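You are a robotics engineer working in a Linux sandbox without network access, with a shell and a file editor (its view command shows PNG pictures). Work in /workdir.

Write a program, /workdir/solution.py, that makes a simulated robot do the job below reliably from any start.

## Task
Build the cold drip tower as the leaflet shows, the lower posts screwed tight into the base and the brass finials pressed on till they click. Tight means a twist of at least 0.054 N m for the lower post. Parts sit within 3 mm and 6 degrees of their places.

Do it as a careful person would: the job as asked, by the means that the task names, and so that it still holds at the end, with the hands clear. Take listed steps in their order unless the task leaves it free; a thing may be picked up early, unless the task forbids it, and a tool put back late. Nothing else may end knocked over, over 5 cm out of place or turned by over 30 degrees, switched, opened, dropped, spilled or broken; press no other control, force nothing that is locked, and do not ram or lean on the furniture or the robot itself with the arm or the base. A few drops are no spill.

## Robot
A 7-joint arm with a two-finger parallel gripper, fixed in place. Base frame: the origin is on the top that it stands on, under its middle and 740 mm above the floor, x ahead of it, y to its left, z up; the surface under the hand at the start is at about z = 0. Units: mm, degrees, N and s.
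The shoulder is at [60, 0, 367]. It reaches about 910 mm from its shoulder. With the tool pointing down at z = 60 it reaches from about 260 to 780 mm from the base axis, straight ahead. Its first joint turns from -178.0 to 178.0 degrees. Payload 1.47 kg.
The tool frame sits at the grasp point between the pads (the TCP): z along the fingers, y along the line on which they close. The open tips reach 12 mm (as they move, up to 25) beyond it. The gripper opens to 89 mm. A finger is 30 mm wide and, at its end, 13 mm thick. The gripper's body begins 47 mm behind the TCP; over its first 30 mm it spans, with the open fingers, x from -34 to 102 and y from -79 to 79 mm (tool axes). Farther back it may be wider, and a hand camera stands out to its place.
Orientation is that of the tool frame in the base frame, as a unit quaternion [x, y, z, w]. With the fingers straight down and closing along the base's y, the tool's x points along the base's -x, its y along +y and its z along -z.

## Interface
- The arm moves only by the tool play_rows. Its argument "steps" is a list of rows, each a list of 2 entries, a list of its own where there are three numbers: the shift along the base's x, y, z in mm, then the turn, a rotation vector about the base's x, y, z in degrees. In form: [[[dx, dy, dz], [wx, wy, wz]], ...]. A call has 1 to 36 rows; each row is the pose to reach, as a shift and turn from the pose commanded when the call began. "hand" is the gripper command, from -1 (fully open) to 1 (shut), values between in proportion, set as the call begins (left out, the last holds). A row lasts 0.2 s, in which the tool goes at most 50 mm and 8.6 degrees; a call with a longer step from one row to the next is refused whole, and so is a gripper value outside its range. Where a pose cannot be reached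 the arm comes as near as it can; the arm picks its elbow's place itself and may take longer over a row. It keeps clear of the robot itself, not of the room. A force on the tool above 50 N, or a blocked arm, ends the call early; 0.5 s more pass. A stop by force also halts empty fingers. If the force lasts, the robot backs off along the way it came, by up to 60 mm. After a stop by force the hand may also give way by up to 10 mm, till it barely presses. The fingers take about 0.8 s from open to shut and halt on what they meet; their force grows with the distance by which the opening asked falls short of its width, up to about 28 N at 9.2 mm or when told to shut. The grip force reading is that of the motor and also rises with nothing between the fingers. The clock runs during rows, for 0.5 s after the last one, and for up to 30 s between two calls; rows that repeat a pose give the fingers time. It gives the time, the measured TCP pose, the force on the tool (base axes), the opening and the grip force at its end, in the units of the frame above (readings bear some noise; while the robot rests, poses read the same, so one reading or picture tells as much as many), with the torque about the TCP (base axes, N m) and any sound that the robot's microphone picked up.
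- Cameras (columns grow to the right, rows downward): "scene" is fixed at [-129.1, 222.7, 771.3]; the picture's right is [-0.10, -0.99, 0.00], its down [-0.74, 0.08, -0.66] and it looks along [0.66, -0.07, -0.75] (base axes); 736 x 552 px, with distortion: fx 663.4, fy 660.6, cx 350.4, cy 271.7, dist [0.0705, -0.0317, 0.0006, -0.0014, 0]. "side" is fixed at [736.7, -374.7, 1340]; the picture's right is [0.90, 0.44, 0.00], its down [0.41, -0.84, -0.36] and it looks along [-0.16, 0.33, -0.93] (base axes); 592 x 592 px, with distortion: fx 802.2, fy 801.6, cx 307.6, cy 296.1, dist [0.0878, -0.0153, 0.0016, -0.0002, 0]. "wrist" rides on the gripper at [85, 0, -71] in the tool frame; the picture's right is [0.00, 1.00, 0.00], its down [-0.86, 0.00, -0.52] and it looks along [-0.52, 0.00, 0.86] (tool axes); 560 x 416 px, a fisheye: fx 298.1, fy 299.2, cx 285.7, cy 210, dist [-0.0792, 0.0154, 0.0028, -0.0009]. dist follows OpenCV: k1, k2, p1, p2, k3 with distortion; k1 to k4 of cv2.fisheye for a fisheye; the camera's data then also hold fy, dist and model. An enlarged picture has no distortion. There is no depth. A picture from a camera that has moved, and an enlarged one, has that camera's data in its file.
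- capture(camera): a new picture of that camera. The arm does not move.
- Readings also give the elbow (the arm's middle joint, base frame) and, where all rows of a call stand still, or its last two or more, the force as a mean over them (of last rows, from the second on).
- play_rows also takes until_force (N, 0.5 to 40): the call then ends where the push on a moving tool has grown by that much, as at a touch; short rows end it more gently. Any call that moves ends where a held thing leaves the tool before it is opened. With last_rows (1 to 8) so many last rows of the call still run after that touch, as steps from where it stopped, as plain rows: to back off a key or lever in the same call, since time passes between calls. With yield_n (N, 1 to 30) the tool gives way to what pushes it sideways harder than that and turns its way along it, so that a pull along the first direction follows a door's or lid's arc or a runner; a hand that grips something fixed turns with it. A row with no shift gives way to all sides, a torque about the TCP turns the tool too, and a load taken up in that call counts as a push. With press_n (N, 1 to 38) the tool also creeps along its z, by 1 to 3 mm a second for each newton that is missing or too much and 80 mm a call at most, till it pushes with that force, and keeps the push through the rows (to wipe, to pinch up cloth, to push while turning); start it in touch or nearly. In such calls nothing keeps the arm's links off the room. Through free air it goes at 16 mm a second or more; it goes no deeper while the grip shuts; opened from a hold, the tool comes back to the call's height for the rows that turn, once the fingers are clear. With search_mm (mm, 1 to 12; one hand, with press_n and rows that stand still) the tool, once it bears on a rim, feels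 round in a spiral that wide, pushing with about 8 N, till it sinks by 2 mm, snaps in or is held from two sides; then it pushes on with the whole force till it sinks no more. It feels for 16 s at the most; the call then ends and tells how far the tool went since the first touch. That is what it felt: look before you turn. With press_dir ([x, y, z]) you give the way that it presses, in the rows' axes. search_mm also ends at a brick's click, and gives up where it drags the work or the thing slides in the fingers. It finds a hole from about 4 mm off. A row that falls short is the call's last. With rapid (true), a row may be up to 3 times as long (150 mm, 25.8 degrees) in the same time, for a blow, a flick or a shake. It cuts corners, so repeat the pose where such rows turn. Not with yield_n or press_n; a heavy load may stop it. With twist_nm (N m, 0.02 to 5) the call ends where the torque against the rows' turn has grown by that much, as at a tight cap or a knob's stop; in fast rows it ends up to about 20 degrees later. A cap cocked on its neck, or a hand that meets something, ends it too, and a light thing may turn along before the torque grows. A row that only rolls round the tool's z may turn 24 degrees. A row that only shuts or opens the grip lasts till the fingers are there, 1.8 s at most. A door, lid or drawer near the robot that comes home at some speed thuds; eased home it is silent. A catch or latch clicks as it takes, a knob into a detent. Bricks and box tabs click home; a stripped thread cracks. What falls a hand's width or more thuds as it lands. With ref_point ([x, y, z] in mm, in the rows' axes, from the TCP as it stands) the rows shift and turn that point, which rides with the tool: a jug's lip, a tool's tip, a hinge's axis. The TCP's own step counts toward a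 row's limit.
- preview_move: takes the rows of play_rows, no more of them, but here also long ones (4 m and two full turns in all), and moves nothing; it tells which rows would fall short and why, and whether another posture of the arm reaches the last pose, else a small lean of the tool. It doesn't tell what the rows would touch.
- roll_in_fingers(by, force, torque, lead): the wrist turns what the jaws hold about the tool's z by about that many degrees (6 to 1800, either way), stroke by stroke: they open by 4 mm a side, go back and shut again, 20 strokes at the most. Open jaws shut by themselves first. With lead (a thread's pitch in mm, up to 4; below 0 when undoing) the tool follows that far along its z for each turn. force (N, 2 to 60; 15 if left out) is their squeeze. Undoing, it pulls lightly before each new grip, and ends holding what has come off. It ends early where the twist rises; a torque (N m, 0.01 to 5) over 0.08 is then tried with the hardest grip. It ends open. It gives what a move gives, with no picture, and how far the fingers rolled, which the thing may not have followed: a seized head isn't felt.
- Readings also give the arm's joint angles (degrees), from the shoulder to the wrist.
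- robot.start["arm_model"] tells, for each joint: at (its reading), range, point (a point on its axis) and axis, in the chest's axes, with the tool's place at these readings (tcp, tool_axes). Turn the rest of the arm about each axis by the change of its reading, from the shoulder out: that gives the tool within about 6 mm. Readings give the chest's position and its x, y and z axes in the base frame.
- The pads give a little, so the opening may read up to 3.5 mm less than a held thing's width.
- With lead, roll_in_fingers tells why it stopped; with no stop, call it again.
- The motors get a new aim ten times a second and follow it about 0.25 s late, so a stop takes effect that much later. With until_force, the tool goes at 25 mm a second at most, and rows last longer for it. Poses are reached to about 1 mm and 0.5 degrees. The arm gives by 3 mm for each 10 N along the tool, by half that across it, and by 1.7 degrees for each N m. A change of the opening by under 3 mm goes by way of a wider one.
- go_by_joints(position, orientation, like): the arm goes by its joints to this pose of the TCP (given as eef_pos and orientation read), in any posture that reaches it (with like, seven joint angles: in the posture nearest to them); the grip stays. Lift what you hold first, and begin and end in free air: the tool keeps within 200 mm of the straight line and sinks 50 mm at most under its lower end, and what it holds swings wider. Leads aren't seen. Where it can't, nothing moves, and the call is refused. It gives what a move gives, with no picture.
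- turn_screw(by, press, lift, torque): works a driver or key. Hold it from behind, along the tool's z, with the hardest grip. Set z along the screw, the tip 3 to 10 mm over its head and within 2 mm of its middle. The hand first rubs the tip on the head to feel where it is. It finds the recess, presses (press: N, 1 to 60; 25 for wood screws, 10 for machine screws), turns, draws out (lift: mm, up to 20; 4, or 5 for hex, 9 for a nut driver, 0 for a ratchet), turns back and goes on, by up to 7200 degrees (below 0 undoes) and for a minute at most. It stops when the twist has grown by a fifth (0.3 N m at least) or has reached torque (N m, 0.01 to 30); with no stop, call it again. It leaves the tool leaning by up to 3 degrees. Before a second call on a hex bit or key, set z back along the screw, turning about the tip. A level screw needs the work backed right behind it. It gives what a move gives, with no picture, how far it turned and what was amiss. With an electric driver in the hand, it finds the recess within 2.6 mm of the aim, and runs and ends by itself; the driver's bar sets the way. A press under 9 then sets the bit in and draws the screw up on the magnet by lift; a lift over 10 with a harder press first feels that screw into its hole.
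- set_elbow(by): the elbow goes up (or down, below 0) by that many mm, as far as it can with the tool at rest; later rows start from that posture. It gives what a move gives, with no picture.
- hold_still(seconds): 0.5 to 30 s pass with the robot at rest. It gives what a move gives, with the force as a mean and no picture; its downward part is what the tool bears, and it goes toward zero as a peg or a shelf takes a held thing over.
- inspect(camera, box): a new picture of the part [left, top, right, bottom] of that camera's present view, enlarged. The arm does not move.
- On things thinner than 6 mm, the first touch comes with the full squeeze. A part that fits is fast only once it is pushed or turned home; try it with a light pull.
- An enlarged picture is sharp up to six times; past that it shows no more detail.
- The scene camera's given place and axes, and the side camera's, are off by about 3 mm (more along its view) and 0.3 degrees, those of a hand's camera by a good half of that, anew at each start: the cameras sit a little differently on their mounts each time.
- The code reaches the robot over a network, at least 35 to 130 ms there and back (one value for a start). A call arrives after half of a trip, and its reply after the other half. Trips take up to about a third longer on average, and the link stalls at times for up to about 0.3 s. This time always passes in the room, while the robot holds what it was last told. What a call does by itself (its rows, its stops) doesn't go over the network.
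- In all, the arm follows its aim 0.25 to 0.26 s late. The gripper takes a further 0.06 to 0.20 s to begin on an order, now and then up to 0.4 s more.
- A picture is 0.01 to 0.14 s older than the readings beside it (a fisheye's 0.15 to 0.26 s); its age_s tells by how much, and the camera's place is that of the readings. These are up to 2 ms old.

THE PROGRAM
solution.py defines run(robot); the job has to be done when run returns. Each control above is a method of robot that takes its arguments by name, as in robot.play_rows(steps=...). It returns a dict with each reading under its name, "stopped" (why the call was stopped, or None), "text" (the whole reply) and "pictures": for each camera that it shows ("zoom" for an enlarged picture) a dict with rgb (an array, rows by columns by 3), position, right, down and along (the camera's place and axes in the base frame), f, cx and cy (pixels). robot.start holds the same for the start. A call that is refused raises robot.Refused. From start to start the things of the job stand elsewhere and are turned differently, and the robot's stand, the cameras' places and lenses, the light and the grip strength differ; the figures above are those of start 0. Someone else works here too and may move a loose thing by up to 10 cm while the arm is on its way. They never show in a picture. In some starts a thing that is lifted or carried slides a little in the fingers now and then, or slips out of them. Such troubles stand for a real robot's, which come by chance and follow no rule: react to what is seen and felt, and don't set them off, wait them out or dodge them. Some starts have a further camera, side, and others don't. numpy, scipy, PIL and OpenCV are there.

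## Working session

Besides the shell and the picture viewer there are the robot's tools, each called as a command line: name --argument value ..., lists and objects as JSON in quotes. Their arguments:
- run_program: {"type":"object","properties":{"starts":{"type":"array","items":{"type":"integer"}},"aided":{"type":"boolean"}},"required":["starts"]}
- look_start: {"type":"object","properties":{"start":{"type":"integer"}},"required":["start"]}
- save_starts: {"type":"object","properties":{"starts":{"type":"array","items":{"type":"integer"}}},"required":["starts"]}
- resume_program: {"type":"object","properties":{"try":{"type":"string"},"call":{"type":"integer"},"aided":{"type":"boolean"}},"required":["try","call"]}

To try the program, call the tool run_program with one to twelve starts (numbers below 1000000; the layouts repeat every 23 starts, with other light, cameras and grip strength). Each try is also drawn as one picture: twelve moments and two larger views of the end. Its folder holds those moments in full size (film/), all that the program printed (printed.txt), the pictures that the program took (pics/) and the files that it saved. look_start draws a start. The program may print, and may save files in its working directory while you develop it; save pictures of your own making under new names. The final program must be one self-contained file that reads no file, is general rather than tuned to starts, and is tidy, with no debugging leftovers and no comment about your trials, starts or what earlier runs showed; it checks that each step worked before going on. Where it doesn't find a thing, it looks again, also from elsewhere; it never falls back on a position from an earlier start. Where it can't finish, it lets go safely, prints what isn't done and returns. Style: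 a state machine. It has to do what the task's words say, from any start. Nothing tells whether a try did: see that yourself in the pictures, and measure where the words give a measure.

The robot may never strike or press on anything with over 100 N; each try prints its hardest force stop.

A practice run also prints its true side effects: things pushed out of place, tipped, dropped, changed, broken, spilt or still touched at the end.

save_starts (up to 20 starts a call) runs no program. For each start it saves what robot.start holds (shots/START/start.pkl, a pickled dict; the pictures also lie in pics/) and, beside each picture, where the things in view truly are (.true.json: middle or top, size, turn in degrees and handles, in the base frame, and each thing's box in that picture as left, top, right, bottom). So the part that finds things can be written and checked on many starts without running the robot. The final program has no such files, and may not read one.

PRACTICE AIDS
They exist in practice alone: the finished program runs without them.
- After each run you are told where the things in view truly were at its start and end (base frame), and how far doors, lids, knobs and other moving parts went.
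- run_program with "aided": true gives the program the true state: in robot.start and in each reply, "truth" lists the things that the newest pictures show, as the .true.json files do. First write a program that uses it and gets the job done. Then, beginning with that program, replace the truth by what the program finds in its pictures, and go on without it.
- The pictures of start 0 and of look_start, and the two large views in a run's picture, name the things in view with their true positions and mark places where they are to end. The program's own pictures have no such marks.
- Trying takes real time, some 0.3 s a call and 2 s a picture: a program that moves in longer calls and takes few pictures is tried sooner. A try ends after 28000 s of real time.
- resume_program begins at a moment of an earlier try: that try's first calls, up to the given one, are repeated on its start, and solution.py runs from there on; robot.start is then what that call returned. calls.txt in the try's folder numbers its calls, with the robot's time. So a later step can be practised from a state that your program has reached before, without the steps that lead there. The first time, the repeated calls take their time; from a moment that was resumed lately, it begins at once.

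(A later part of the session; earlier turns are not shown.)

```bash
cd /workdir; sed -n 1,300p src/4_machine.py
```

```text
# ------------------------------------------------------------------------------------------------
# The job
# ------------------------------------------------------------------------------------------------

# Where the hand's camera goes and what it looks at, from the foot of the base.
BASE_VIEWS = [((-120, 0, 290), (0, 0, 20)), ((60, -130, 260), (0, 0, 20)), ((40, 140, 280), (0, 0, 20))]
SURVEY_VIEWS = [((-140, -30, 390), (-240, 30, 0)), ((-200, 230, 390), (-250, 180, 0)),
                ((0, 230, 390), (0, 180, 0)), ((180, 210, 390), (250, 180, 0)),
                ((200, -30, 390), (260, 20, 0)), ((30, -50, 390), (0, 40, 0))]
TOWER_SPACE = np.array([[-90, -90, 100], [90, 90, 330]])
SEAT_SEARCH = [transform(turn(Z, 137.5 * k), 0.45 * np.sqrt(max(0, k - 1)) * X) for k in range(30)]
SETBACKS_PER_STEP = 10
THREAD_LEAD = 1.25


class Setback(Exception):
    """Something did not go as planned."""


class Refusal(Setback):
    """The robot would not do as it was asked."""


def eased(pose_at, step, swing):
    """Runs of poses from pose_at(0) to pose_at(1) that start and end gently, within a row's limits."""
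    shares = np.linspace(0, 1, 41)
    poses = [pose_at(share) for share in shares]
    moves = norm(np.reshape([twist(a, b) for a, b in zip(poses, poses[1:])], (-1, 2, 3)), axis=2)
    effort = np.r_[0, np.cumsum(np.max(moves / [step, swing], 1) + 1e-6)]
    runs = int(effort[-1] / 23) + 1
    time = np.linspace(0, 1, int(1.5 * effort[-1] / runs) + 3)[1:]
    return [[pose_at(share) for share in
             np.interp((run + time ** 2 * (3 - 2 * time)) * effort[-1] / runs, effort, shares)]
            for run in range(runs)]


class Arm:
    """The robot's controls in terms of poses."""

    def __init__(self, robot):
        self.robot, self.lens, self.width, self.clicked = robot, Lens(), None, False
        self.read(robot.start)
        self.aim = self.tool
        self.fisheye = robot.start["pictures"]["wrist"]
        self.camera = inv(self.tool) @ View(self.fisheye, self.lens).given

    @property
    def stance(self):
        return Stance(0, self.aim, self.posture)

    def read(self, reply):
        self.tool = shift(reply["eef_pos"])
        self.tool[:3, :3] = Rotation.from_quat(reply["orientation"]).as_matrix()
        self.posture, self.opening = np.array(reply["joint angles"]), reply["opening"]
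        self.stopped, self.text = reply.get("stopped"), reply.get("text", "")
        self.clicked |= bool(re.search("heard:.*(snap|click)", self.text))

    def call(self, control, **arguments):
        try:
            reply = getattr(self.robot, control)(**arguments)
        except self.robot.Refused as refusal:
            raise Refusal(f"{control} was refused: {refusal}") from None
        if "eef_pos" in reply:
            self.read(reply)
        return reply

    def holds(self):
        return self.width is not None and self.opening > 2.5

    def moved(self, goal, may_touch=False):
        """Checks how the last call ended, and tells whether that was at a touch."""
        self.aim = self.tool if self.stopped else goal
        if self.width is not None and abs(self.opening - self.width) > 4:
            self.width = self.opening
            raise Setback("the part slid in the fingers" if self.holds() else "the part left the fingers")
        if self.stopped and not (may_touch and "as much as was asked" in self.stopped):
            raise Setback(self.stopped)
        return bool(self.stopped)

    def play(self, poses, **options):
        steps = [twist(self.aim, pose).reshape(2, 3).tolist() for pose in poses]
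        self.call("play_rows", steps=steps, **options)
        return self.moved(poses[-1], "until_force" in options)

    def line(self, goal, step=25):
        start, change = self.aim, twist(self.aim, goal)
        for poses in eased(lambda share: twisted(start, share * change), step, 6):
            self.play(poses)

    def feel(self, goal, force, step=2.5):
        """Goes slowly to the goal, or till it meets that force. Tells whether it did."""
        change = twist(self.aim, goal)
        count = min(36, 1 + int(norm(change[:3]) / step))
        return self.play([twisted(self.aim, change * (i + 1) / count) for i in range(count)], until_force=force)

    def swing(self, posture):
        goal = link_poses(posture)[-1]
        self.call("go_by_joints", position=goal[:3, 3].tolist(), like=posture.tolist(),
                  orientation=Rotation.from_matrix(goal[:3, :3]).as_quat().tolist())
        self.moved(goal)

    def open(self, opening):
        self.width = None
        self.play([self.aim] * 2, hand=float(np.clip(1 - 2 * opening / FULL_OPENING, -1, 1)))

    def shut(self, width):
        """Shuts the fingers, and tells whether they met something of that width."""
        self.play([self.aim] * 4, hand=1)
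        self.width = self.opening if abs(self.opening - width + 1) < 4 else None
        return self.holds()

    def roll(self, degrees, torque):
        """Screws the post between the fingers, and tells whether the twist rose to the torque."""
        self.width = None
        self.call("roll_in_fingers", by=degrees, torque=torque, force=15, lead=THREAD_LEAD * np.sign(degrees))
        self.aim = self.tool
        return "rose to the torque" in self.text

    def look(self, target, radius):
        """A sharp view, from the hand's camera, of what lies within the radius of the target."""
        self.call("hold_still", seconds=0.8)
        lens, (height, width) = self.fisheye, self.fisheye["rgb"].shape[:2]
        local = transform(inv(self.tool @ self.camera), target)
        angle = np.radians(angle_between(local, Z))
        angle *= 1 + np.dot(lens["dist"], angle ** np.array([2, 4, 6, 8]))
        half = np.clip(lens["f"] * np.arctan(radius / norm(local)), 36, height / 2 - 1)
        middle = np.clip(lens["f"] * angle * unit(local[:2]) + [lens["cx"], lens["cy"]],
                         half, [width - half, height - half])
        reply = self.call("inspect", camera="wrist", box=[int(edge) for edge in (*middle - half, *middle + half)])
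        return View(reply["pictures"]["zoom"], self.lens, self.tool, self.opening)

    def overview(self):
        height, width = self.robot.start["pictures"]["scene"]["rgb"].shape[:2]
        return View(self.call("inspect", camera="scene", box=[0, 0, width, height])["pictures"]["zoom"], Lens())


class Builder:
    """The state machine. Each state is a method that returns the next, or None at the end."""

    def __init__(self, robot):
        self.arm, self.scene = Arm(robot), None
        self.index, self.setbacks = None, Counter()  # the leaflet's step, and each step's setbacks
        self.body = self.plan = self.hold = None  # the part at hand, and its pose in the tool frame
        self.places = self.place = None  # where that part may go, and where it is going
        self.aside, self.shifted = False, []  # whether it only goes aside, and what has gone aside
        self.last_seen = None  # where to look first for a part that has gone astray

    def run(self):
        state = self.find_board
        while state:
            try:
                state = state()
            except Setback as setback:
                print(f"Setback in {state.__name__}: {setback}")
                self.setbacks[self.index] += 1
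                state = self.recover if self.setbacks[self.index] <= SETBACKS_PER_STEP + 1 else self.give_up

    # Helpers

    @property
    def step(self):
        return STEPS[self.index]

    def seat_of(self, index):
        """Where the part of that step belongs: upright, on its support as that was seen to stand."""
        step, base = STEPS[index], self.scene.base
        seat = shift(nominal_foot(index))
        if step.support is not None:
            mouth = step.offset.clip(0) + step.entry * Z
            seat[:2, 3] = base.local(transform(self.scene.placed[step.support].pose, mouth))[:2]
        return base.pose @ seat

    def is_in_seat(self, body):
        """Whether the body stands in the seat of the present step, though perhaps not yet fast."""
        off = body.centre - Body(body.shape, self.seat_of(self.index)).centre
        lean = angle_between(body.axis * np.sign(body.axis[2]) if len(body.shape.holes) else body.axis, Z)
        return norm(off[:2]) < 2.5 and abs(off[2]) < (6 if body.shape in (LOWER, FINIAL) else 2.2) and lean < 5

    def missing(self):
        return list((Counter(step.shape for step in STEPS)
                     - Counter(body.shape for body in self.scene.parts())).elements())

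    def obstacles(self):
        return self.scene.obstacles(self.body if self.arm.holds() else None)

    def balls(self):
        """Balls that fill the hand and what it holds, in the tool frame."""
        hand = hand_balls(self.arm.opening)
        return np.r_[hand, carried(self.hold, self.body.shape.skin)] if self.arm.holds() else hand

    def route_to(self, stance):
        return stance and plan_route(self.arm.posture, stance, self.balls(), self.obstacles(), self.arm.holds())

    def go(self, route, opening=None):
        """Takes the arm along the route, with what it holds, and there sets the fingers' opening."""
        if not route:
            raise Setback("there is no clear way")
        for waypoint, by_rows in route:
            try:
                if by_rows:
                    self.arm.line(waypoint.tool, 30)
                else:
                    self.arm.swing(waypoint.posture)
            except Refusal:
                self.scene.shunned.append(Body(Block((0, 0, 0)), link_poses(waypoint.posture)[5]))
                raise
        if opening and abs(opening - self.arm.opening) > 3:
            self.arm.open(opening)

    def views_from(self, sights, radius, upright=False):
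        """Views along those of the sights, each an eye and a target, that the hand can get to."""
        arm, views = self.arm, []
        for eye, target in sights:
            stances = plan_view(eye, target, arm.camera, self.obstacles(), arm.posture, upright)
            route = first(self.route_to(stance) for stance in stances)
            if route:
                self.go(route, FULL_OPENING)
                views.append(arm.look(target, radius))
        if len(views) < 2:
            raise Setback("the camera cannot be taken to where it should look from")
        return views

    def views_of(self, layout, radius, upright=False):
        raised = np.array([0.35 * self.scene.tower_height() * Z, 0 * Z])
        return self.views_from([transform(self.scene.base.pose, pair + raised) for pair in layout], radius, upright)

    def views_round(self, target, radius, height, spread, count=3):
        """Views of the target from all round; after each setback they are taken from other sides."""
        about = self.scene.base.pose @ turn(Z, 37 * max(0, self.setbacks[self.index] - 1))
        eyes = target + height * Z - spread * circle(count) @ about[:3, :3].T
        return self.views_from([(eye, target) for eye in eyes], radius)

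    def tower_views(self):
        """Views of the tower from all round. Steps that they show to be undone are taken back."""
        top = self.scene.tower_height()
        middle = transform(self.scene.base.pose, top / 2 * Z)
        views = self.views_round(middle, 110 + top / 3, 200 + top / 6, 250, 4)
        self.scene.check_tower(views)
        return views

    def take_stock(self, views, regions):
        """Brings the list of loose parts up to date with the views."""
        scene = self.scene
        finder = Finder(views, scene, scene.inlays + list(scene.placed.values()))
        for body in list(scene.loose):
            if sum(finder.sees(body, view) for view in views) >= 2 and not finder.confirms(body):
                scene.loose.remove(body)
            else:
                finder.account_for(body)
        for region in regions:
            scene.loose += finder.find(self.missing(), region)

    def withdraw(self):
        """Takes the open fingers off the part."""
        arm = self.arm
        way = retreat(arm.stance, arm.opening, self.scene.obstacles(), -NEAR)
        arm.line(way[0].tool if way else shift(30 * unit(Z - arm.aim[:3, 2])) @ arm.aim, 12)
        arm.line(way[1].tool if way else shift(40 * Z) @ arm.aim, 35)

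    def see_hold(self):
        """Looks how the part lies in the fingers now, and tells whether it is seen there."""
        arm, shape = self.arm, self.body.shape
        expected = arm.tool @ self.hold
        view = arm.look(Body(shape, expected).centre, 1.1 * shape.size + 10)
        score, body = find_held(shape, expected, arm.tool, view, [self.scene.base, *self.scene.placed.values()])
        if score > CLOSE_SCORE[shape.material]:
            self.hold = inv(arm.tool) @ body.pose
        return score > CLOSE_SCORE[shape.material]

    def see_part(self):
        """Looks whether the part still is where it was seen, and sets its pose afresh."""
        body = self.body
        if not still_there(body, self.arm.look(body.centre, 1.15 * body.shape.size + 10), self.scene.obstacles(body)):
            self.scene.doubt(body)
            raise Setback(f"the {body.shape.name} is not where it was seen")

    def put_stance(self):
        return best_put(self.body, self.hold, self.arm.opening, self.places, self.obstacles(), self.arm.posture, -0.5)

    def height_over_place(self):
        return (self.arm.tool @ self.hold)[2, 3] - self.place[2, 3]

    def settle(self, body):
        """Notes that the part at hand now stands there on its own."""
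        self.scene.loose.remove(self.body)
        self.scene.loose.append(body)
        self.body, self.last_seen = body, body.centre

    def let_go(self, body):
        self.arm.open(self.arm.opening + 9)
        self.settle(body)
        self.withdraw()

    def lower_anywhere(self):
        """Lowers what the hand holds till it bears on something, and lets go."""
        while self.arm.aim[2, 3] > 0 and not self.arm.feel(shift(-100 * Z) @ self.arm.aim, 3):
            pass
        self.let_go(Body(self.body.shape, self.arm.tool @ self.hold))

    # States
```

```bash
cd /workdir; sed -n 300,560p src/4_machine.py
```

```text
    # States

    def find_board(self):
        """Finds the board in the scene camera, and failing that from other places as well."""
        arm, views = self.arm, []
        for bearing in (None, -15, -55, 25):
            if bearing is not None:
                arm.line(shift(max(0, 330 - arm.aim[2, 3]) * Z) @ arm.aim)
                lookout = turn(Z, bearing) @ shift([400, 0, 330]) @ turn(Y, 160) @ turn(Z, 180)
                arm.swing(stances_for(lookout, STAND, arm.posture)[0].posture)
                views.append(arm.look(transform(lookout, 350 * Z - 70 * X), 270))
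            views.append(arm.overview())
            score, base = find_board(views)
            if score > 0.45:
                self.scene = Scene(base)
                return self.survey
        raise Setback("the board is not to be seen")

    def survey(self):
        """Measures the base, learns how the hand's camera sits, and finds all that is on the table."""
        scene, lens = self.scene, self.arm.lens
        close, wide = self.views_of(BASE_VIEWS, 110, upright=True), self.views_of(SURVEY_VIEWS, 225)
        lens.board_colour = board_colour(wide, scene.base)
        base = measure_base(scene, close, wide)
        if base is None:
            raise Setback("the base is not where it seemed to be")
        leaflet = find_leaflet(wide, base)
        self.scene = Scene(base, leaflet, find_cloth(wide, base, leaflet))
        self.take_stock(wide + close, [WORK_SPACE])
        return self.choose

    def choose(self):
        """Picks the leaflet's next step, a part for it, and a way to bring that to its seat."""
        scene, arm = self.scene, self.arm
        self.index = next((i for i in range(len(STEPS)) if i not in scene.placed), None)
        if self.index is None:
            return self.review
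        shape, self.aside = self.step.shape, False
        bodies = [body for body in scene.loose if body.shape is shape]
        if not bodies:
            raise Setback(f"no {shape.name} has been found")
        seated = [body for body in bodies if self.is_in_seat(body)]
        if seated and shape not in (LOWER, FINIAL):
            self.body = seated[0]
            return self.verify
        self.places = turned_places(shape, self.seat_of(self.index) @ shift(self.step.short * Z))
        plans = [plan_transfer(body, self.places, scene.obstacles(body), arm.posture) for body in seated or bodies]
        self.plan = cheapest(filter(None, plans))
        return self.approach if self.plan else self.make_way

    def make_way(self):
        """Sets the part down so that it can be gripped better, or else moves a neighbour aside."""
        scene, self.aside = self.scene, True
        self.setbacks[self.index] += 1
        part = next(body for body in scene.loose if body.shape is self.step.shape)
        options = [(part, False)] if part.shape in STEADY else []
        options += [(part, True)] if part.axis[2] < 0.8 else []
        seat = self.seat_of(self.index)[:3, 3]
        others = [body for body in scene.loose if body is not part and body not in self.shifted]
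        for body in sorted(others, key=lambda b: min(norm(b.centre - part.centre), norm(b.centre - seat)))[:3]:
            options.append((body, body.shape not in STEADY))
        for body, lying in options if self.setbacks[self.index] <= SETBACKS_PER_STEP else ():
            self.places = spare_places(body, scene, lying)
            self.plan = plan_transfer(body, self.places, scene.obstacles(body), self.arm.posture)
            if self.plan:
                return self.approach
        self.last_seen = part.centre
        raise Setback(f"the {part.shape.name} cannot be gripped")

    def approach(self):
        """Goes to just short of the part, and looks whether it still is where it was seen."""
        plan, body = self.plan, self.plan.body
        self.body, self.last_seen = body, body.centre
        if self.arm.opening > plan.grip.opening:
            self.arm.open(plan.grip.opening)
        self.go(self.route_to(plan.hover), plan.grip.opening)
        self.see_part()
        self.arm.line(shift(plan.back) @ body.pose @ inv(plan.hold), 35)
        self.see_part()
        return self.grasp

    def grasp(self):
        arm, body, plan = self.arm, self.body, self.plan
        tool = body.pose @ inv(plan.hold)
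        if arm.feel(tool, 5, 5):
            raise Setback(f"the fingers met something on their way to the {body.shape.name}")
        if not arm.shut(plan.grip.width):
            arm.open(plan.grip.opening)
            raise Setback(f"the fingers missed the {body.shape.name}")
        landing = transform(inv(arm.tool), tool[:3, 3])
        self.hold, arm.clicked = shift(landing * [1, 0, 1]) @ plan.hold, False
        if not self.aside and self.is_in_seat(body):
            self.place = self.seat_of(self.index)
            return self.screw if body.shape is LOWER else self.press
        return self.lift

    def lift(self):
        """Takes the part out of where it lies, and on up over the other parts."""
        arm, body = self.arm, self.body
        directions = [Z, body.axis * np.sign(body.axis[2]), *leaning_axes(Z, 30, 8), *leaning_axes(Z, 75, 8)]
        lifted = way_out(arm.stance, self.balls(), self.obstacles(), directions, 40, -NEAR)
        arm.line(lifted.tool if lifted else shift(40 * Z) @ arm.aim, 10)
        lowest = carried(arm.aim, self.balls())[:, 2].min()
        raised = lowest < 90 and way_out(arm.stance, self.balls(), self.obstacles(), [Z], 105 - lowest, 3)
        if raised:
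            arm.line(raised.tool)
        return self.carry

    def carry(self):
        """Brings the part to just over its place, and there looks how it lies in the fingers."""
        arm, height = self.arm, 35 if self.aside else self.step.entry - self.step.short + 22
        for _ in range(3):
            put = self.put_stance()
            if not put:
                break
            self.place = put.tool @ self.hold
            self.go(self.route_to(stance_after(put, shift(height * Z) @ put.tool, self.obstacles())))
            if not self.see_hold() and not self.aside:
                raise Setback(f"the {self.body.shape.name} is not seen in the fingers")
            tool = self.place @ inv(self.hold)
            room = clearance(carried(tool, hand_balls(arm.opening + 4)), self.obstacles()) > -1
            if room and np.abs(twist(put.tool, tool)).max() < 8:
                return self.set_down if self.aside else self.seat
        raise Setback(f"the {self.body.shape.name} cannot be brought to its place as it is held")

    def seat(self):
        """Lowers the part into its seat; where it lands on the rim, tries again all round."""
        arm, step = self.arm, self.step
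        beyond, arm.clicked = 0 if step.shape is FILTER else 3.5, False
        for attempt, offset in enumerate(SEAT_SEARCH):
            goal = shift(offset) @ self.place @ inv(self.hold)
            arm.line(shift((step.entry - step.short + 4) * Z) @ goal, 10)
            arm.feel(shift(-beyond * Z) @ goal, 4)
            if attempt % 8 == 0 and self.height_over_place() > 2 and not arm.clicked:
                self.see_hold()
            if self.height_over_place() < (6 if step.shape is FINIAL else 2):
                return {LOWER: self.screw, FINIAL: self.press}.get(step.shape, self.release)
        raise Setback(f"the {step.shape.name} does not go into its seat")

    def press(self):
        """Presses the finial on till it clicks. One that does not give at all has clicked before."""
        arm = self.arm
        for force in (8, 14, 20):
            if not arm.clicked:
                arm.feel(shift(-(5 + force / 3) * Z) @ arm.aim, force, 1.5)
        if not arm.clicked and self.height_over_place() > 1.5:
            raise Setback("the finial does not click")
        return self.release

    def screw(self):
        """Screws the lower post in till it is tight, holding it from straight above."""
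        arm, scene = self.arm, self.scene
        post = Body(LOWER, self.place)
        if angle_between(self.hold[:3, 2], -Z) > 2 or norm(transform(self.hold, 90 * Z)[:2]) > 1.5:
            self.let_go(post)
            self.go(self.route_to(plan_screwing(post, scene.obstacles(), arm.posture)), 28)
            if arm.feel(shift(-60 * Z) @ arm.aim, 5, 5):
                raise Setback("the fingers met something on their way to the post")
        else:
            self.settle(post)
        if not any(arm.roll(1500, 0.08) for _ in range(3)) or not any(arm.roll(90, 0.11) for _ in range(2)):
            raise Setback("the post does not come tight")
        post.pose = self.seat_of(self.index)
        self.withdraw()
        return self.verify

    def release(self):
        self.let_go(Body(self.step.shape, self.place @ shift(-self.step.short * Z)))
        return self.verify

    def verify(self):
        """Looks whether the part sits in its seat: from here, and in doubt from all round."""
        body, scene = self.body, self.scene
        views = [self.arm.look(body.centre, 1.15 * body.shape.size + 10)]
        if not is_seated(body, views, scene.obstacles(body)):
            views = self.views_round(body.centre, body.shape.size + 25, 220, 170)
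            if not is_seated(body, views, scene.obstacles(body)):
                scene.doubt(body)
                raise Setback(f"the {body.shape.name} does not sit in its seat")
        scene.loose.remove(body)
        scene.placed[self.index], scene.shunned = body, []
        return self.choose

    def set_down(self):
        """Sets the part down out of the way and lets go of it."""
        arm = self.arm
        goal = self.place @ inv(self.hold)
        arm.line(shift(30 * Z) @ goal, 10)
        arm.feel(shift(-6 * Z) @ goal, 2)
        self.let_go(Body(self.body.shape, arm.tool @ self.hold))
        self.shifted.append(self.body)
        return self.search

    def search(self):
        """Looks round where a part was last seen, and over the whole table if any is still missing."""
        scene = self.scene
        if self.setbacks[self.index] > SETBACKS_PER_STEP:
            return self.give_up
        spot = None if self.last_seen is None else scene.base.local(self.last_seen) * [1, 1, 0]
        at_tower = spot is not None and norm(spot) < 130 and scene.placed
        if spot is not None and not at_tower:
            region = np.clip(spot + [[-140, -140, -99], [140, 140, 199]], *WORK_SPACE)
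            height = max(290, scene.tower_height() + 320 - norm(spot))
            self.take_stock(self.views_round(transform(scene.base.pose, spot + 20 * Z), 150, height, 120), [region])
        if at_tower:
            self.take_stock(self.tower_views(), [TOWER_SPACE, WORK_SPACE])
        if self.missing():
            self.take_stock(self.views_of(SURVEY_VIEWS, 225), [WORK_SPACE])
        if self.missing() and scene.placed and not at_tower:
            self.take_stock(self.tower_views(), [TOWER_SPACE, WORK_SPACE])
        self.last_seen, scene.doubted = None, []
        return self.choose

    def recover(self):
        """After a setback: frees the hand without harm, then looks at the table afresh."""
        arm, scene = self.arm, self.scene
        if scene is None or scene.unseen:
            return self.find_board
        if arm.holds():
            self.see_hold()
            self.aside, shape = True, self.body.shape
            spare = [spare_places(self.body, scene, lying) for lying in (False, True) if lying or shape in STEADY]
            for self.places in [*spare[:-1], turned_places(shape, self.body.pose), spare[-1]]:
                if self.put_stance():
                    return self.lift
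            self.lower_anywhere()
        elif arm.width is not None:
            self.last_seen = arm.tool[:3, 3]
            scene.doubt(self.body)
            arm.open(8)
        if clearance(carried(arm.aim, hand_balls(arm.opening)), scene.obstacles()) < 25:
            self.withdraw()
        return self.search

    def review(self):
        """Looks at the finished tower from all round, and goes back for any part that has come off."""
        self.tower_views()
        if self.missing():
            self.last_seen = self.scene.base.centre
            raise Setback("a part has come off the tower")
        return self.finish

    def finish(self):
        print("The tower is built.")

    def give_up(self):
        """Lets go safely and tells what is left."""
        try:
            if self.arm.holds():
                self.lower_anywhere()
        except Setback as setback:
            print(f"The hand could not be cleared: {setback}")
        placed = self.scene.placed if self.scene else {}
        left = [step.shape.name for i, step in enumerate(STEPS) if i not in placed]
        print("Not done:", ", ".join(left) or "the last look at the finished tower")


def run(robot):
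    Builder(robot).run()
```

```bash
cd /workdir; cat dev/harness.py dev/h_drop.py dev/build.sh dev/ed.py dev/sum.sh; cat dev/data.py
```

```text
# ---- development harness ----
import pickle as _pk, time as _tm, traceback as _tb, os as _os
cv2.setNumThreads(1)
_LOG = None
def log(*a):
    print(*a, file=_LOG, flush=True)
class _Proxy:
    def __init__(s, robot):
        s.r, s.start, s.Refused, s.n, s.tag, s.t, s.truth = robot, robot.start, robot.Refused, 0, '', 0, None
        s.last = robot.start
    def __getattr__(s, name):
        def f(**k):
            try: r = getattr(s.r, name)(**k)
            except s.Refused as e:
                log('   REFUSED', name, e, np.round(s.last['joint angles']), {a: np.round(b) for a, b in k.items() if a in ('position', 'like')}); raise
            s.n += 1; r0 = r
            if 'eef_pos' in r: s.last = r
            else: r = dict(s.last, **r)
            s.t = r['time_s']
            extra = [l for l in r['text'].split('\n') if l.strip() and not l.startswith(('time_s', 'eef_pos', 'orient', 'ft_force', 'torque', 'opening', 'gripper_f', 'joint', 'elbow', 'chest', 'stops so', 'mean force'))]
            kk = {a: (len(b) if a == 'steps' else b) for a, b in k.items() if a not in ('position', 'orientation', 'like', 'camera')}
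            if name != 'hold_still':
                log('  ', s.n, '%.0f' % r['time_s'], name, kk, r['eef_pos'], 'o', r['opening'], 'F', r['ft_force'], 'q', np.round(r['joint angles']).astype(int).tolist(), ' ; '.join(extra)[:200] if name != 'inspect' else '')
            if name == 'inspect':
                p = dict(r['pictures']['zoom']); p['rgb'] = cv2.imencode('.png', p['rgb'])[1]
                _pk.dump(dict(pic=p, state={a: r[a] for a in ('eef_pos', 'orientation', 'opening', 'joint angles')}, truth=r.get('truth')), open('%03d_%s.pkl' % (s.n, s.tag), 'wb'))
            return r0
        return f
def _spy(name):
    fn = globals()[name]
    def f(*a, **k):
        t = _tm.process_time(); first = a[0]; before = first.pose if isinstance(first, Body) else a[1]
        r = fn(*a, **k)
        if name == 'find_held':
            b = r.body; log('   @', name, b.shape.name, '%.2f' % r.score, twist(inv(a[2]) @ before, inv(a[2]) @ b.pose).round(1), '%.1fs' % (_tm.process_time() - t))
            _pk.dump((b.shape.name, before, b.pose, _P.n), open('%03d_held.dat' % _P.n, 'wb'))
        else:
            V = a[1] if isinstance(a[1], list) else [a[1]]
            log('   @', name, first.shape.name, r, '%.2f' % edge_score(first, V, a[2]), twist(before, first.pose).round(1), first.centre.round(1))
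            _pk.dump((first.shape.name, before, first.pose, _P.n, [(b.shape.name, b.pose) for b in a[2] if isinstance(b.shape, Shape) and b.shape.name != 'holder']), open('%03d_%s.dat' % (_P.n, name), 'wb'))
        return r
    globals()[name] = f
def _dump(b):
    sc = b.scene
    return dict(base=sc.base.pose, leaflet=sc.leaflet.pose, cloth=[(c.shape.rounding, c.pose) for c in sc.cloth], loose=[(x.shape.name, x.pose) for x in sc.loose],
                placed={i: x.pose for i, x in sc.placed.items()}, mount=b.arm.lens.mount, colour=b.arm.lens.board_colour, posture=b.arm.posture, camera=b.arm.camera, index=b.index)
class Stop(Exception): pass
def run(robot):
    global _LOG, _P
    _LOG = open('log.txt', 'w'); np.set_printoptions(precision=2, suppress=True, linewidth=200); t0 = _tm.time()
    _P = _Proxy(robot)
    for n in ('still_there', 'find_held', 'is_seated'): _spy(n)
    def wrap(name):
        fn = getattr(Builder, name)
        def f(self):
            _P.tag = name; c = _tm.process_time()
            log(name, self.index, self.index is not None and self.step.shape.name, 'real %.0f' % (_tm.time() - t0))
            if name in ('choose', 'review'): _pk.dump(_dump(self), open('%03d_scene.dat' % _P.n, 'wb'))
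            if name == STOP_AT or _P.t > MAX_T: print('dev stop'); raise Stop
            try: r = fn(self)
            except Setback as e:
                log('SETBACK', name, e); raise
            if name in ('survey', 'search'): log('   @ found', [(x.shape.name, x.centre.round().tolist(), round(angle_between(x.axis, Z))) for x in self.scene.loose], 'missing', [x.name for x in self.missing()], 'mount', twist(np.eye(4), self.arm.lens.mount), 'base', twist(np.eye(4), self.scene.base.pose))
            if name in ('choose', 'make_way') and r.__name__ == 'approach': p = self.plan; log('   @ plan', p.body.shape.name, p.body.centre.round(), 'T%.0f' % angle_between(p.body.axis, Z), 'lean', p.grip.lean, 'hold', p.hold[:3, 3].round(), 'cost %.1f' % p.cost, 'cpu %.1f' % (_tm.process_time() - c))
            return r
        f.__name__ = name; setattr(Builder, name, f)
    src = open(__file__).read() if '__file__' in globals() and _os.path.exists(__file__) else ''
    for n in STATES: wrap(n)
    try: HOOK(_P)
    except Stop: pass
    except Exception: log(_tb.format_exc()); print(_tb.format_exc()[-200:])
    print('sim %.0f real %.0f cpu %.0f' % (_P.t, _tm.time() - t0, _tm.process_time()))
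STATES = 'find_board survey choose make_way approach grasp lift carry seat press screw release verify set_down search recover review finish give_up'.split()
STOP_AT = None; MAX_T = 2000; SETBACKS_PER_STEP = 5
def HOOK(robot): Builder(robot).run()
# ---- test hook: lets go of some parts in mid-carry, to practise the recovery ----
import random as _rd
MAX_T = 3200; SETBACKS_PER_STEP = 6
DROPS = {}
def HOOK(robot):
    start = int(_os.getcwd().split('start')[-1]); rnd = _rd.Random(start)
    which = DROPS.get(start)
    todo = {i: (rnd.uniform(25, 60) if rnd.random() < 0.35 else rnd.uniform(60, 420)) for i in range(18) if (rnd.random() < 0.3 if which is None else i in which)}
    log('   @ drops', {i: round(d) for i, d in todo.items()})
    b = Builder(robot); real = Arm.play
    def play(self, poses, **o):
        if self.holds() and _P.tag in ('lift', 'carry') and not b.aside and b.index in todo and not o:
            at = self.aim
            for k, p in enumerate(poses):
                todo[b.index] -= norm(p[:3, 3] - at[:3, 3]); at = p
                if todo[b.index] < 0:
                    del todo[b.index]; real(self, poses[:k + 1]); log('   @ FORCED DROP', b.body.shape.name, Body(b.body.shape, self.tool @ b.hold).centre.round())
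                    rest = (poses[k + 1:k + 4] or [p] * 2)
                    self.call('play_rows', steps=[twist(self.aim, q).reshape(2, 3).tolist() for q in rest], hand=float(np.clip(1 - 2 * (self.opening + 12) / FULL_OPENING, -1, 1)))
                    self.aim = rest[-1]
                    return real(self, [self.aim] * 3, hand=1)
        return real(self, poses, **o)
    Arm.play = play
    b.run()
cd /workdir; cat src/[1-4]_*.py > dev/sol.py; cat dev/sol.py dev/harness.py $1 > solution.py
def sub(p,pairs):
    p='/workdir/'+p; s=open(p).read()
    for a,b in pairs:
        assert s.count(a)==1,(p,a,s.count(a))
        s=s.replace(a,b)
    open(p,'w').write(s)
G,V,P,M='src/1_geometry.py','src/2_vision.py','src/3_planning.py','src/4_machine.py'
# sh dev/sum.sh RUN [shape]: one line for each decision
grep -E "^(Set|SET|make_way|screw|search|give_up|review|Traceback)|@ (plan|FORCED|drops|found)|slid|heard|roll_in" runs/$1/log.txt | python3 -c "
import sys,re
sh=sys.argv[1] if len(sys.argv)>1 else None
for l in sys.stdin:
    l=re.sub(r' real \d+| cpu [\d.]+','',l.strip())
    if '@ found' in l:
        F=re.findall(r\"\('([^']*)', \[([^]]*)\], (\d+)\)\",l); l='found '+'; '.join('%s %s T%s'%(n,c.replace('.0','').replace(' ',''),t) for n,c,t in F if (sh and sh in n) or int(t)>3)+' '+re.search(r'missing \[[^]]*\]',l).group(0)
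    elif 'roll_in' in l: l=re.sub(r\"roll_in_fingers \{'by': (-?\d+)[^}]*\}\",r'roll\1',re.sub(r' q \[[^]]*\]','',l))
    elif 'heard' in l: l=' '.join(l.split()[:1])+' '+re.search(r'heard[^;]*',l).group(0)
    print(l[:230])
" $2
import sys,glob,pickle,time; sys.path.insert(0,'/workdir/dev')
from sol import *
from geo import load,tile,start
np.set_printoptions(precision=2,suppress=True,linewidth=170)
NAMES={'upper post':UPPER,'lower post':LOWER,'wide holed shelf':WIDE,'narrow holed shelf':NARROW,'small glass carafe':CARAFE,'grounds glass':GROUNDS,'ceramic filter':FILTER,'drip spreader':SPREADER,'brass drip valve':VALVE,'water glass':WATER,'walnut tower lid':LID,'brass finial':FINIAL,'drip tower base':BASE}
def toolof(st):
    T=shift(st['eef_pos']); T[:3,:3]=Rotation.from_quat(st['orientation']).as_matrix(); return T
def viewof(d,lens): return View(d['pic'],lens,toolof(d['state']),d['state']['opening'])
OLD={int(r.split('start')[1]):r for r in glob.glob('/workdir/runs/009*')+glob.glob('/workdir/runs/010*')}
def old(s):
    D=[load(f'{OLD[s]}/sv{i}.pkl') for i in range(6)]; T={}
    for d in D:
        for t in d['truth']: T[(t['name'],round(t['centre'][0]/9),round(t['centre'][1]/9))]=t
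    T=list(T.values()); a=[t for t in T if t['name']=='wide holed shelf'][0]['yaw']
    lens=Lens(); V=[viewof(d,lens) for d in D]; B=turn(Z,a)@shift([540,21,12])
    P=transform(B,lattice(np.arange(-370,380,10),np.arange(-90,215,10),[0])[:,:,0])
    lens.board_colour=np.median(np.concatenate([v.at(v.image,P)[v.at(v.free,P)>.99] for v in V]),0)
    return V,B,T
def colour(m): return np.clip(m@np.array([[0,200,255],[30,30,180],[200,200,0],[255,255,255.]]),0,255).astype(np.uint8)
def draw(v,bodies,k=1,col=(0,0,255)):
    im=cv2.resize(np.clip(v.image[...,::-1],0,255).astype(np.uint8),None,fx=k,fy=k,interpolation=cv2.INTER_CUBIC).copy()
    for b in bodies:
        if v.shows(b)==0: continue
        P,_=b.shape.contour(b.local(v.eye),4*v.pixel_size(b.centre)/k)
        for u in (v.project(transform(b.pose,P))[0]+.5)*k-.5:
            if np.all(np.abs(u)<5000): cv2.circle(im,(int(round(u[0]*16)),int(round(u[1]*16))),10,col,-1,cv2.LINE_AA,4)
    return im
def rd(f):
    d=pickle.load(open(f,'rb'))
    if d['pic']['rgb'].ndim<3: d['pic']['rgb']=cv2.imdecode(d['pic']['rgb'],cv2.IMREAD_COLOR)
    return d
BYNAME={s.name:s for s in NAMES.values()}
def rundir(s,n=None):
    c=[r for r in sorted(glob.glob(f'/workdir/runs/*_start{s}')) if len(glob.glob(r+'/*_survey.pkl'))>=9 and (n is None or int(r.split('/')[-1][:3])==n)]
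    return c[-1]
def scene_of(f):
    d=pickle.load(open(f,'rb')); lens=Lens(); lens.mount=d['mount']; lens.board_colour=d['colour']
    leaf=d['leaflet']@shift(-np.array([0,30,(LEAFLET_HEIGHT-5)/2]))
    sc=Scene(Body(BASE,d['base']),leaf,[Body(Block((0,0,0),r),p) for r,p in d['cloth']])
    sc.loose=[Body(BYNAME[n],p) for n,p in d['loose']]; sc.placed={i:Body(STEPS[i].shape,p) for i,p in d['placed'].items()}
    return sc,lens,d
def survey(s,n=None):
    r=rundir(s,n); sc,lens,d=scene_of(sorted(glob.glob(r+'/*scene.dat'))[0]); sc.loose=[]
    D=[rd(f) for f in sorted(glob.glob(r+'/*_survey.pkl'))[:9]]; V=[viewof(x,lens) for x in D]
    T={}
    for x in D:
        for t in x['truth'] or []: T[(t['name'],round(t['centre'][0]/9),round(t['centre'][1]/9))]=t
    return sc,V[:3],V[3:],list(T.values()),d
def redo(s,n=None):
    """survey with base, leaflet measured afresh by the present code"""
    import os
    sc,C,W,T,d=survey(s,n); lens=C[0].lens; f=f'/workdir/tmp/cache{s}_{rundir(s,n).split("/")[-1][:3]}.pkl'
    if not os.path.exists(f):
        lens.mount=np.eye(4); a=round(twist(np.eye(4),sc.base.pose)[5]/45)*45
        b=measure_base(Scene(Body(BASE,turn(Z,a)@shift([545,18,12]))),C,W); lens.board_colour=board_colour(W,b); L=find_leaflet(W,b); K=find_cloth(W,b,L)
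        pickle.dump((b.pose,L,[(c.shape.rounding,c.pose) for c in K],lens.mount,lens.board_colour),open(f,'wb'))
    B,L,K,lens.mount,lens.board_colour=pickle.load(open(f,'rb'))
    return Scene(Body(BASE,B),L,[Body(Block((0,0,0),r),p) for r,p in K]),C,W,T,d
def wire(im,v,b,k=1,col=(0,255,0)):
    S=lattice([-1,1],[-1,1],[-1,1]).reshape(-1,3); P=transform(b.pose,S*b.shape.half)
    for i in range(8):
        for j in range(i):
            if np.abs(S[i]-S[j]).sum()==2:
                u,z=v.project(np.linspace(P[i],P[j],150))
                for q in u[z>30]*k:
                    if np.all(np.abs(q)<3000): cv2.circle(im,(int(q[0]),int(q[1])),1,col,-1)
    return im
num=lambda f:int(f.split('/')[-1].split('_')[0])
def scene_at(r,n):
    return scene_of([f for f in sorted(glob.glob(r+'/*scene.dat'),key=num) if num(f)<=n][-1])
def view_at(r,n,lens):
    d=rd(glob.glob(r+'/%03d_*.pkl'%n)[0]); return viewof(d,lens),d
```

```bash
cd /workdir; cat dev/mock.py; cat dev/held.py; cat dev/pecks.py
```

```text
"""kinematic mock: python dev/mock.py [-v] starts"""
import sys; sys.path.insert(0,'/workdir/dev')
from data import *
import sol
VERB='-v' in sys.argv
class Fake:
    class Refused(Exception): pass
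    def __init__(s,st):
        s.q=np.array(st['joint angles'],float); s.T=link_poses(s.q)[-1]; s.o=88.9; s.t=0; s.calls=0; s.pics=0; s.swings=0; s.worst={}
        s.start=dict(st); s.start.update(s.reply())
    def reply(s,stopped=None,text=''):
        return {'eef_pos':s.T[:3,3],'orientation':Rotation.from_matrix(s.T[:3,:3]).as_quat(),'joint angles':s.q,'opening':s.o,'stopped':stopped,'text':text,'ft_force':[0,0,0],'torque':[0,0,0]}
    def check(s,Q,kind):
        b=s.b; tools=link_poses(Q)[-1]; held=b.arm.holds()
        obs=b.scene.obstacles(b.body if held or s.state in('grasp','screw','release','set_down') else None)
        g={'arm':clearance(arm_balls(Q),obs).min(),'hand':clearance(carried(tools,hand_balls(s.o)),obs).min()}
        if held and b.hold is not None and s.state=='carry': g['part']=clearance(carried(tools@b.hold,b.body.shape.skin),obs).min()
        for k,v in g.items():
            if v<{'arm':8,'hand':.5,'part':2}[k]: print('    ! %s gap %.1f in %s %s'%(k,v,s.state,kind))
        if not in_range(Q).all(): print('    ! joint range in',s.state,Q[~in_range(Q)][0].round())
    def play_rows(s,steps,hand=None,until_force=None,**k):
        s.calls+=1; assert len(steps)<=36; S=np.array(steps); d=np.diff(np.r_[np.zeros((1,2,3)),S],axis=0)
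        assert norm(d[:,0],axis=1).max()<=50 and norm(d[:,1],axis=1).max()<=8.6,(norm(d,axis=2).max(0))
        P=[twisted(s.T,x.ravel()) for x in S]; stopped=None; text=''; b=s.b
        if hand is not None: s.o=b.plan.grip.width if hand==1 else (1-hand)/2*88.9
        if until_force and b.arm.holds() and s.state in('seat','set_down','press'):
            z=b.place[2,3]; keep=[p for p in P if (p@b.hold)[2,3]>=z-.01]
            if len(keep)<len(P): p=P[len(keep)]; P=keep+[shift((z-(p@b.hold)[2,3])*Z)@p]; stopped='the force on the tool changed by as much as was asked'; text='heard: snap'
        Q=[s.q]
        for p in P:
            js=sol.JOINT_STEP; sol.JOINT_STEP=30; f=follow(Q[-1],p); sol.JOINT_STEP=js
            if f is None: Q=None; break
            Q.append(f[-1])
        Q=Q and np.array(Q)
        if Q is None: print('    ! unreachable rows in',s.state); return s.reply('the arm was blocked')
        s.check(Q,'rows'); s.q,s.T=Q[-1],P[-1]; s.t+=.2*len(P)+.6
        return s.reply(stopped,text)
    def go_by_joints(s,position,orientation,like):
        s.calls+=1; q=np.array(like); s.check(np.linspace(s.q,q,80),'joints'); s.t+=1+np.abs(q-s.q).max()/50
        if s.b.arm.holds(): s.swings+=1; print('    ~ swing with load',s.b.body.shape.name,s.q.round(),q.round(),s.T[:3,3].round(),np.round(position))
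        s.q=q; s.T=link_poses(q)[-1]; return s.reply()
    def roll_in_fingers(s,**k): s.o=22.7; s.t+=40; return s.reply(text='rose to the torque')
    def hold_still(s,**k): return s.reply()
def mock(sn,seed=None):
    sc,C,W,T,d=redo(sn); sc.loose=[Body(BYNAME[n],p) for n,p in pickle.load(open(f'/workdir/tmp/w{sn}.pkl','rb'))]
    st=pickle.load(open(f'/workdir/shots/{sn}/start.pkl','rb')); r=Fake(st); r.start=st; b=Builder(r); r.b=b; b.scene=sc
    r.q=np.array(d['posture'],float); r.T=link_poses(r.q)[-1]; b.arm.read(r.reply()); b.arm.aim=r.T
    def look(*a,**k): r.pics+=1; r.t+=1
    b.arm.look=look; b.take_stock=lambda *a,**k:None
    sol.still_there=lambda *a,**k:True; sol.is_seated=lambda *a,**k:True; sol.find_held=lambda shape,e,*a,**k:Match(1,Body(shape,e))
    state=b.choose; t0=time.process_time(); n=0; line=''
    while state:
        r.state=state.__name__; t=time.process_time()
        try: nxt=state()
        except Setback as e:
            print('    SETBACK',r.state,b.step.shape.name,e); n+=1; b.setbacks[b.index]+=1; nxt=b.recover if n<4 and '-s' not in sys.argv else None
        if r.state in('choose','make_way') and nxt and nxt.__name__=='approach':
            p=b.plan; msg='%s%s L%d c%.1f'%('ASIDE ' if b.aside else '',p.body.shape.name[:4],p.grip.lean,p.cost); line+=msg+'; '
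            if VERB: print(msg,'hold',p.hold[:3,3].round(),'tilt %.0f'%(angle_between(p.hover.tool[:3,2],-Z)),p.hover.posture.round(),'%.1fs'%(time.process_time()-t))
        state=nxt
    mock.b=b
    print(sn,line,'| placed',len(sc.placed),'sim %.0f calls %d pics %d cpu %.0f'%(r.t,r.calls,r.pics,time.process_time()-t0),flush=True)
if __name__=='__main__':
    for a in sys.argv[1:]:
        if a[0]!='-': mock(int(a))
"""python dev/held.py RUNGLOB [shape]: find_held afresh on the saved pictures, against the truth"""
import sys; sys.path.insert(0,'/workdir/dev')
from data import *
INV={v.name:k for k,v in NAMES.items()}; E=[]
for r in sorted(glob.glob('/workdir/runs/'+sys.argv[1])):
    for g in sorted(glob.glob(r+'/*_held.dat'),key=num):
        name,expected,old,n=pickle.load(open(g,'rb'))
        if len(sys.argv)>2 and sys.argv[2] not in name: continue
        sc,lens,_=scene_at(r,n); v,d=view_at(r,n,lens); shape=BYNAME[name]
        c=[t for t in d['truth'] or [] if t['name']==INV[name]]; e=Body(shape,expected)
        t=min(c,key=lambda t:norm(np.array(t['centre'])-e.centre),default=None)
        if t is None or norm(t['centre']-e.centre)>45: continue
        s,b=find_held(shape,expected,toolof(d['state']),v,[sc.base,*sc.placed.values()]); o=Body(shape,old)
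        err=[norm(x.centre-t['centre']) for x in (e,o,b)]; tilt=[abs(angle_between(x.axis,Z)-t['tilt']) for x in (e,o,b)]; E.append(err+tilt)
        if max(err[1:])>2.2 or max(tilt[1:])>2.2 or s<CLOSE_SCORE[shape.material]+.05: print(r[-7:],n,name,'%.2f'%s,'err exp/old/new',np.round(err,1),'tilt',np.round(tilt,1))
print(len(E),np.median(E,0),np.percentile(E,90,0))
import glob,re,sys,collections
C=collections.defaultdict(list)
for f in sorted(glob.glob('/workdir/runs/%s/log.txt'%sys.argv[1])):
    cur=None; lean=0
    for l in open(f):
        m=re.search(r'@ plan .* lean (-?\d+)',l)
        if m: lean=int(m.group(1))
        if l[0] not in ' S':
            if cur: C[cur].append(str(n)+('' if lean==0 else 'L%d'%lean)+('!' if l.startswith('recover') else ''))
            cur=re.sub(r' real.*','',l.split(' ',2)[2]).strip() if l.startswith('seat') else None; n=0
        elif cur and 'until_force' in l: n+=1
for k,v in C.items(): print(k,' '.join(v))
```

```bash
cd /workdir; grep -h "roll_in" runs/02[78]*/log.txt | sed 's/ q \[[^]]*\]//' | cut -c1-330 | awk '{ $1=""; $2=""; print }' | sed 's/\[[^]]*\]//g' | sed 's/[0-9.]\+/N/g' | sort | uniq -c; grep -h "roll_in" runs/028_start24/log.txt runs/028_start28/log.txt runs/028_start30/log.txt| cut -c1-400 | tail -22
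```

```text
      5   roll_in_fingers {'by': N, 'torque': N, 'force': N, 'lead': npNfloatN(N)}  o N F  fingers rolled: N ; strokes: N
      6   roll_in_fingers {'by': N, 'torque': N, 'force': N, 'lead': npNfloatN(N)}  o N F  fingers rolled: N ; strokes: N ; stopped: the jaws are shut, and hold nothing
     42   roll_in_fingers {'by': N, 'torque': N, 'force': N, 'lead': npNfloatN(N)}  o N F  fingers rolled: N ; strokes: N ; stopped: the twist at the wrist rose to the torque asked for
   103 241 roll_in_fingers {'by': 1500, 'torque': 0.08, 'force': 15, 'lead': np.float64(1.25)} [437.5, -326.0, 115.7] o 22.8 F [-0.5, -0.1, -0.4] q [-6, 31, -35, 121, 30, 36, 102] fingers rolled: 1041.0 ; strokes: 8 ; stopped: the twist at the wrist rose to the torque asked for
   104 253 roll_in_fingers {'by': 90, 'torque': 0.11, 'force': 15, 'lead': np.float64(1.25)} [437.4, -326.0, 115.5] o 22.8 F [-0.2, -0.5, -1.1] q [-4, 32, -37, 121, 32, 37, 112] fingers rolled: 2.0 ; strokes: 2 ; stopped: the twist at the wrist rose to the torque asked for
   163 424 roll_in_fingers {'by': 1500, 'torque': 0.08, 'force': 15, 'lead': np.float64(1.25)} [340.8, -351.1, 116.0] o 22.7 F [0.0, -0.5, -0.6] q [-13, 23, -36, 132, 26, 31, 71] fingers rolled: 1056.0 ; strokes: 8 ; stopped: the twist at the wrist rose to the torque asked for
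   164 435 roll_in_fingers {'by': 90, 'torque': 0.11, 'force': 15, 'lead': np.float64(1.25)} [340.7, -351.2, 115.8] o 22.7 F [-0.2, 0.0, 0.7] q [-11, 24, -38, 132, 28, 32, 81] fingers rolled: 2.0 ; strokes: 2 ; stopped: the twist at the wrist rose to the torque asked for
   114 281 roll_in_fingers {'by': 1500, 'torque': 0.08, 'force': 15, 'lead': np.float64(1.25)} [539.5, 78.9, 114.7] o 23.0 F [0.7, 0.1, -0.9] q [15, 24, -6, 125, 4, 31, 4] fingers rolled: 1059.0 ; strokes: 9 ; stopped: the twist at the wrist rose to the torque asked for
   115 294 roll_in_fingers {'by': 90, 'torque': 0.11, 'force': 15, 'lead': np.float64(1.25)} [539.3, 78.9, 114.4] o 23.0 F [-0.1, 1.0, 0.4] q [19, 24, -9, 125, 7, 31, 20] fingers rolled: 13.0 ; strokes: 2 ; stopped: the twist at the wrist rose to the torque asked for
   137 404 roll_in_fingers {'by': 1500, 'torque': 0.08, 'force': 15, 'lead': np.float64(1.25)} [489.6, -8.5, 114.7] o 22.9 F [-0.4, -0.1, 0.7] q [21, 18, -21, 137, 16, 27, 79] fingers rolled: 1056.0 ; strokes: 8 ; stopped: the twist at the wrist rose to the torque asked for
   138 417 roll_in_fingers {'by': 90, 'torque': 0.11, 'force': 15, 'lead': np.float64(1.25)} [489.7, -8.4, 114.6] o 22.9 F [0.6, -0.3, 0.1] q [27, 18, -27, 137, 20, 27, 108] fingers rolled: 28.0 ; strokes: 2 ; stopped: the twist at the wrist rose to the torque asked for
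   91 235 roll_in_fingers {'by': 1500, 'torque': 0.08, 'force': 15, 'lead': np.float64(1.25)} [437.3, -325.8, 116.0] o 22.9 F [-0.2, 0.8, 0.8] q [-7, 31, -34, 121, 29, 37, 101] fingers rolled: 1042.0 ; strokes: 8 ; stopped: the twist at the wrist rose to the torque asked for
   92 246 roll_in_fingers {'by': 90, 'torque': 0.11, 'force': 15, 'lead': np.float64(1.25)} [437.2, -325.7, 115.8] o 22.9 F [0.6, -1.1, 0.0] q [-5, 31, -36, 121, 31, 37, 109] fingers rolled: 2.0 ; strokes: 2 ; stopped: the twist at the wrist rose to the torque asked for
   150 419 roll_in_fingers {'by': 1500, 'torque': 0.08, 'force': 15, 'lead': np.float64(1.25)} [340.8, -350.9, 116.3] o 23.0 F [0.9, 0.0, 1.0] q [-16, 23, -34, 132, 25, 32, 51] fingers rolled: 1075.0 ; strokes: 8 ; stopped: the twist at the wrist rose to the torque asked for
   151 430 roll_in_fingers {'by': 90, 'torque': 0.11, 'force': 15, 'lead': np.float64(1.25)} [340.9, -350.9, 116.1] o 23.0 F [-0.3, 0.2, 0.5] q [-13, 24, -36, 132, 27, 32, 62] fingers rolled: 2.0 ; strokes: 2 ; stopped: the twist at the wrist rose to the torque asked for
   351 801 roll_in_fingers {'by': 1500, 'torque': 0.08, 'force': 15, 'lead': np.float64(1.25)} [411.7, -422.2, 117.9] o 22.6 F [0.1, 0.5, 0.8] q [-9, 44, -46, 107, 43, 48, 162] fingers rolled: 1080.0 ; strokes: 7
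   352 870 roll_in_fingers {'by': 1500, 'torque': 0.08, 'force': 15, 'lead': np.float64(1.25)} [411.1, -421.5, 117.7] o 22.6 F [0.2, 0.2, 0.7] q [-7, 46, -49, 107, 46, 49, 161] fingers rolled: 1080.0 ; strokes: 7
   353 938 roll_in_fingers {'by': 1500, 'torque': 0.08, 'force': 15, 'lead': np.float64(1.25)} [410.6, -422.2, 117.8] o 22.6 F [-0.1, -0.7, 1.2] q [-6, 46, -49, 108, 46, 48, 161] fingers rolled: 1080.0 ; strokes: 7
```

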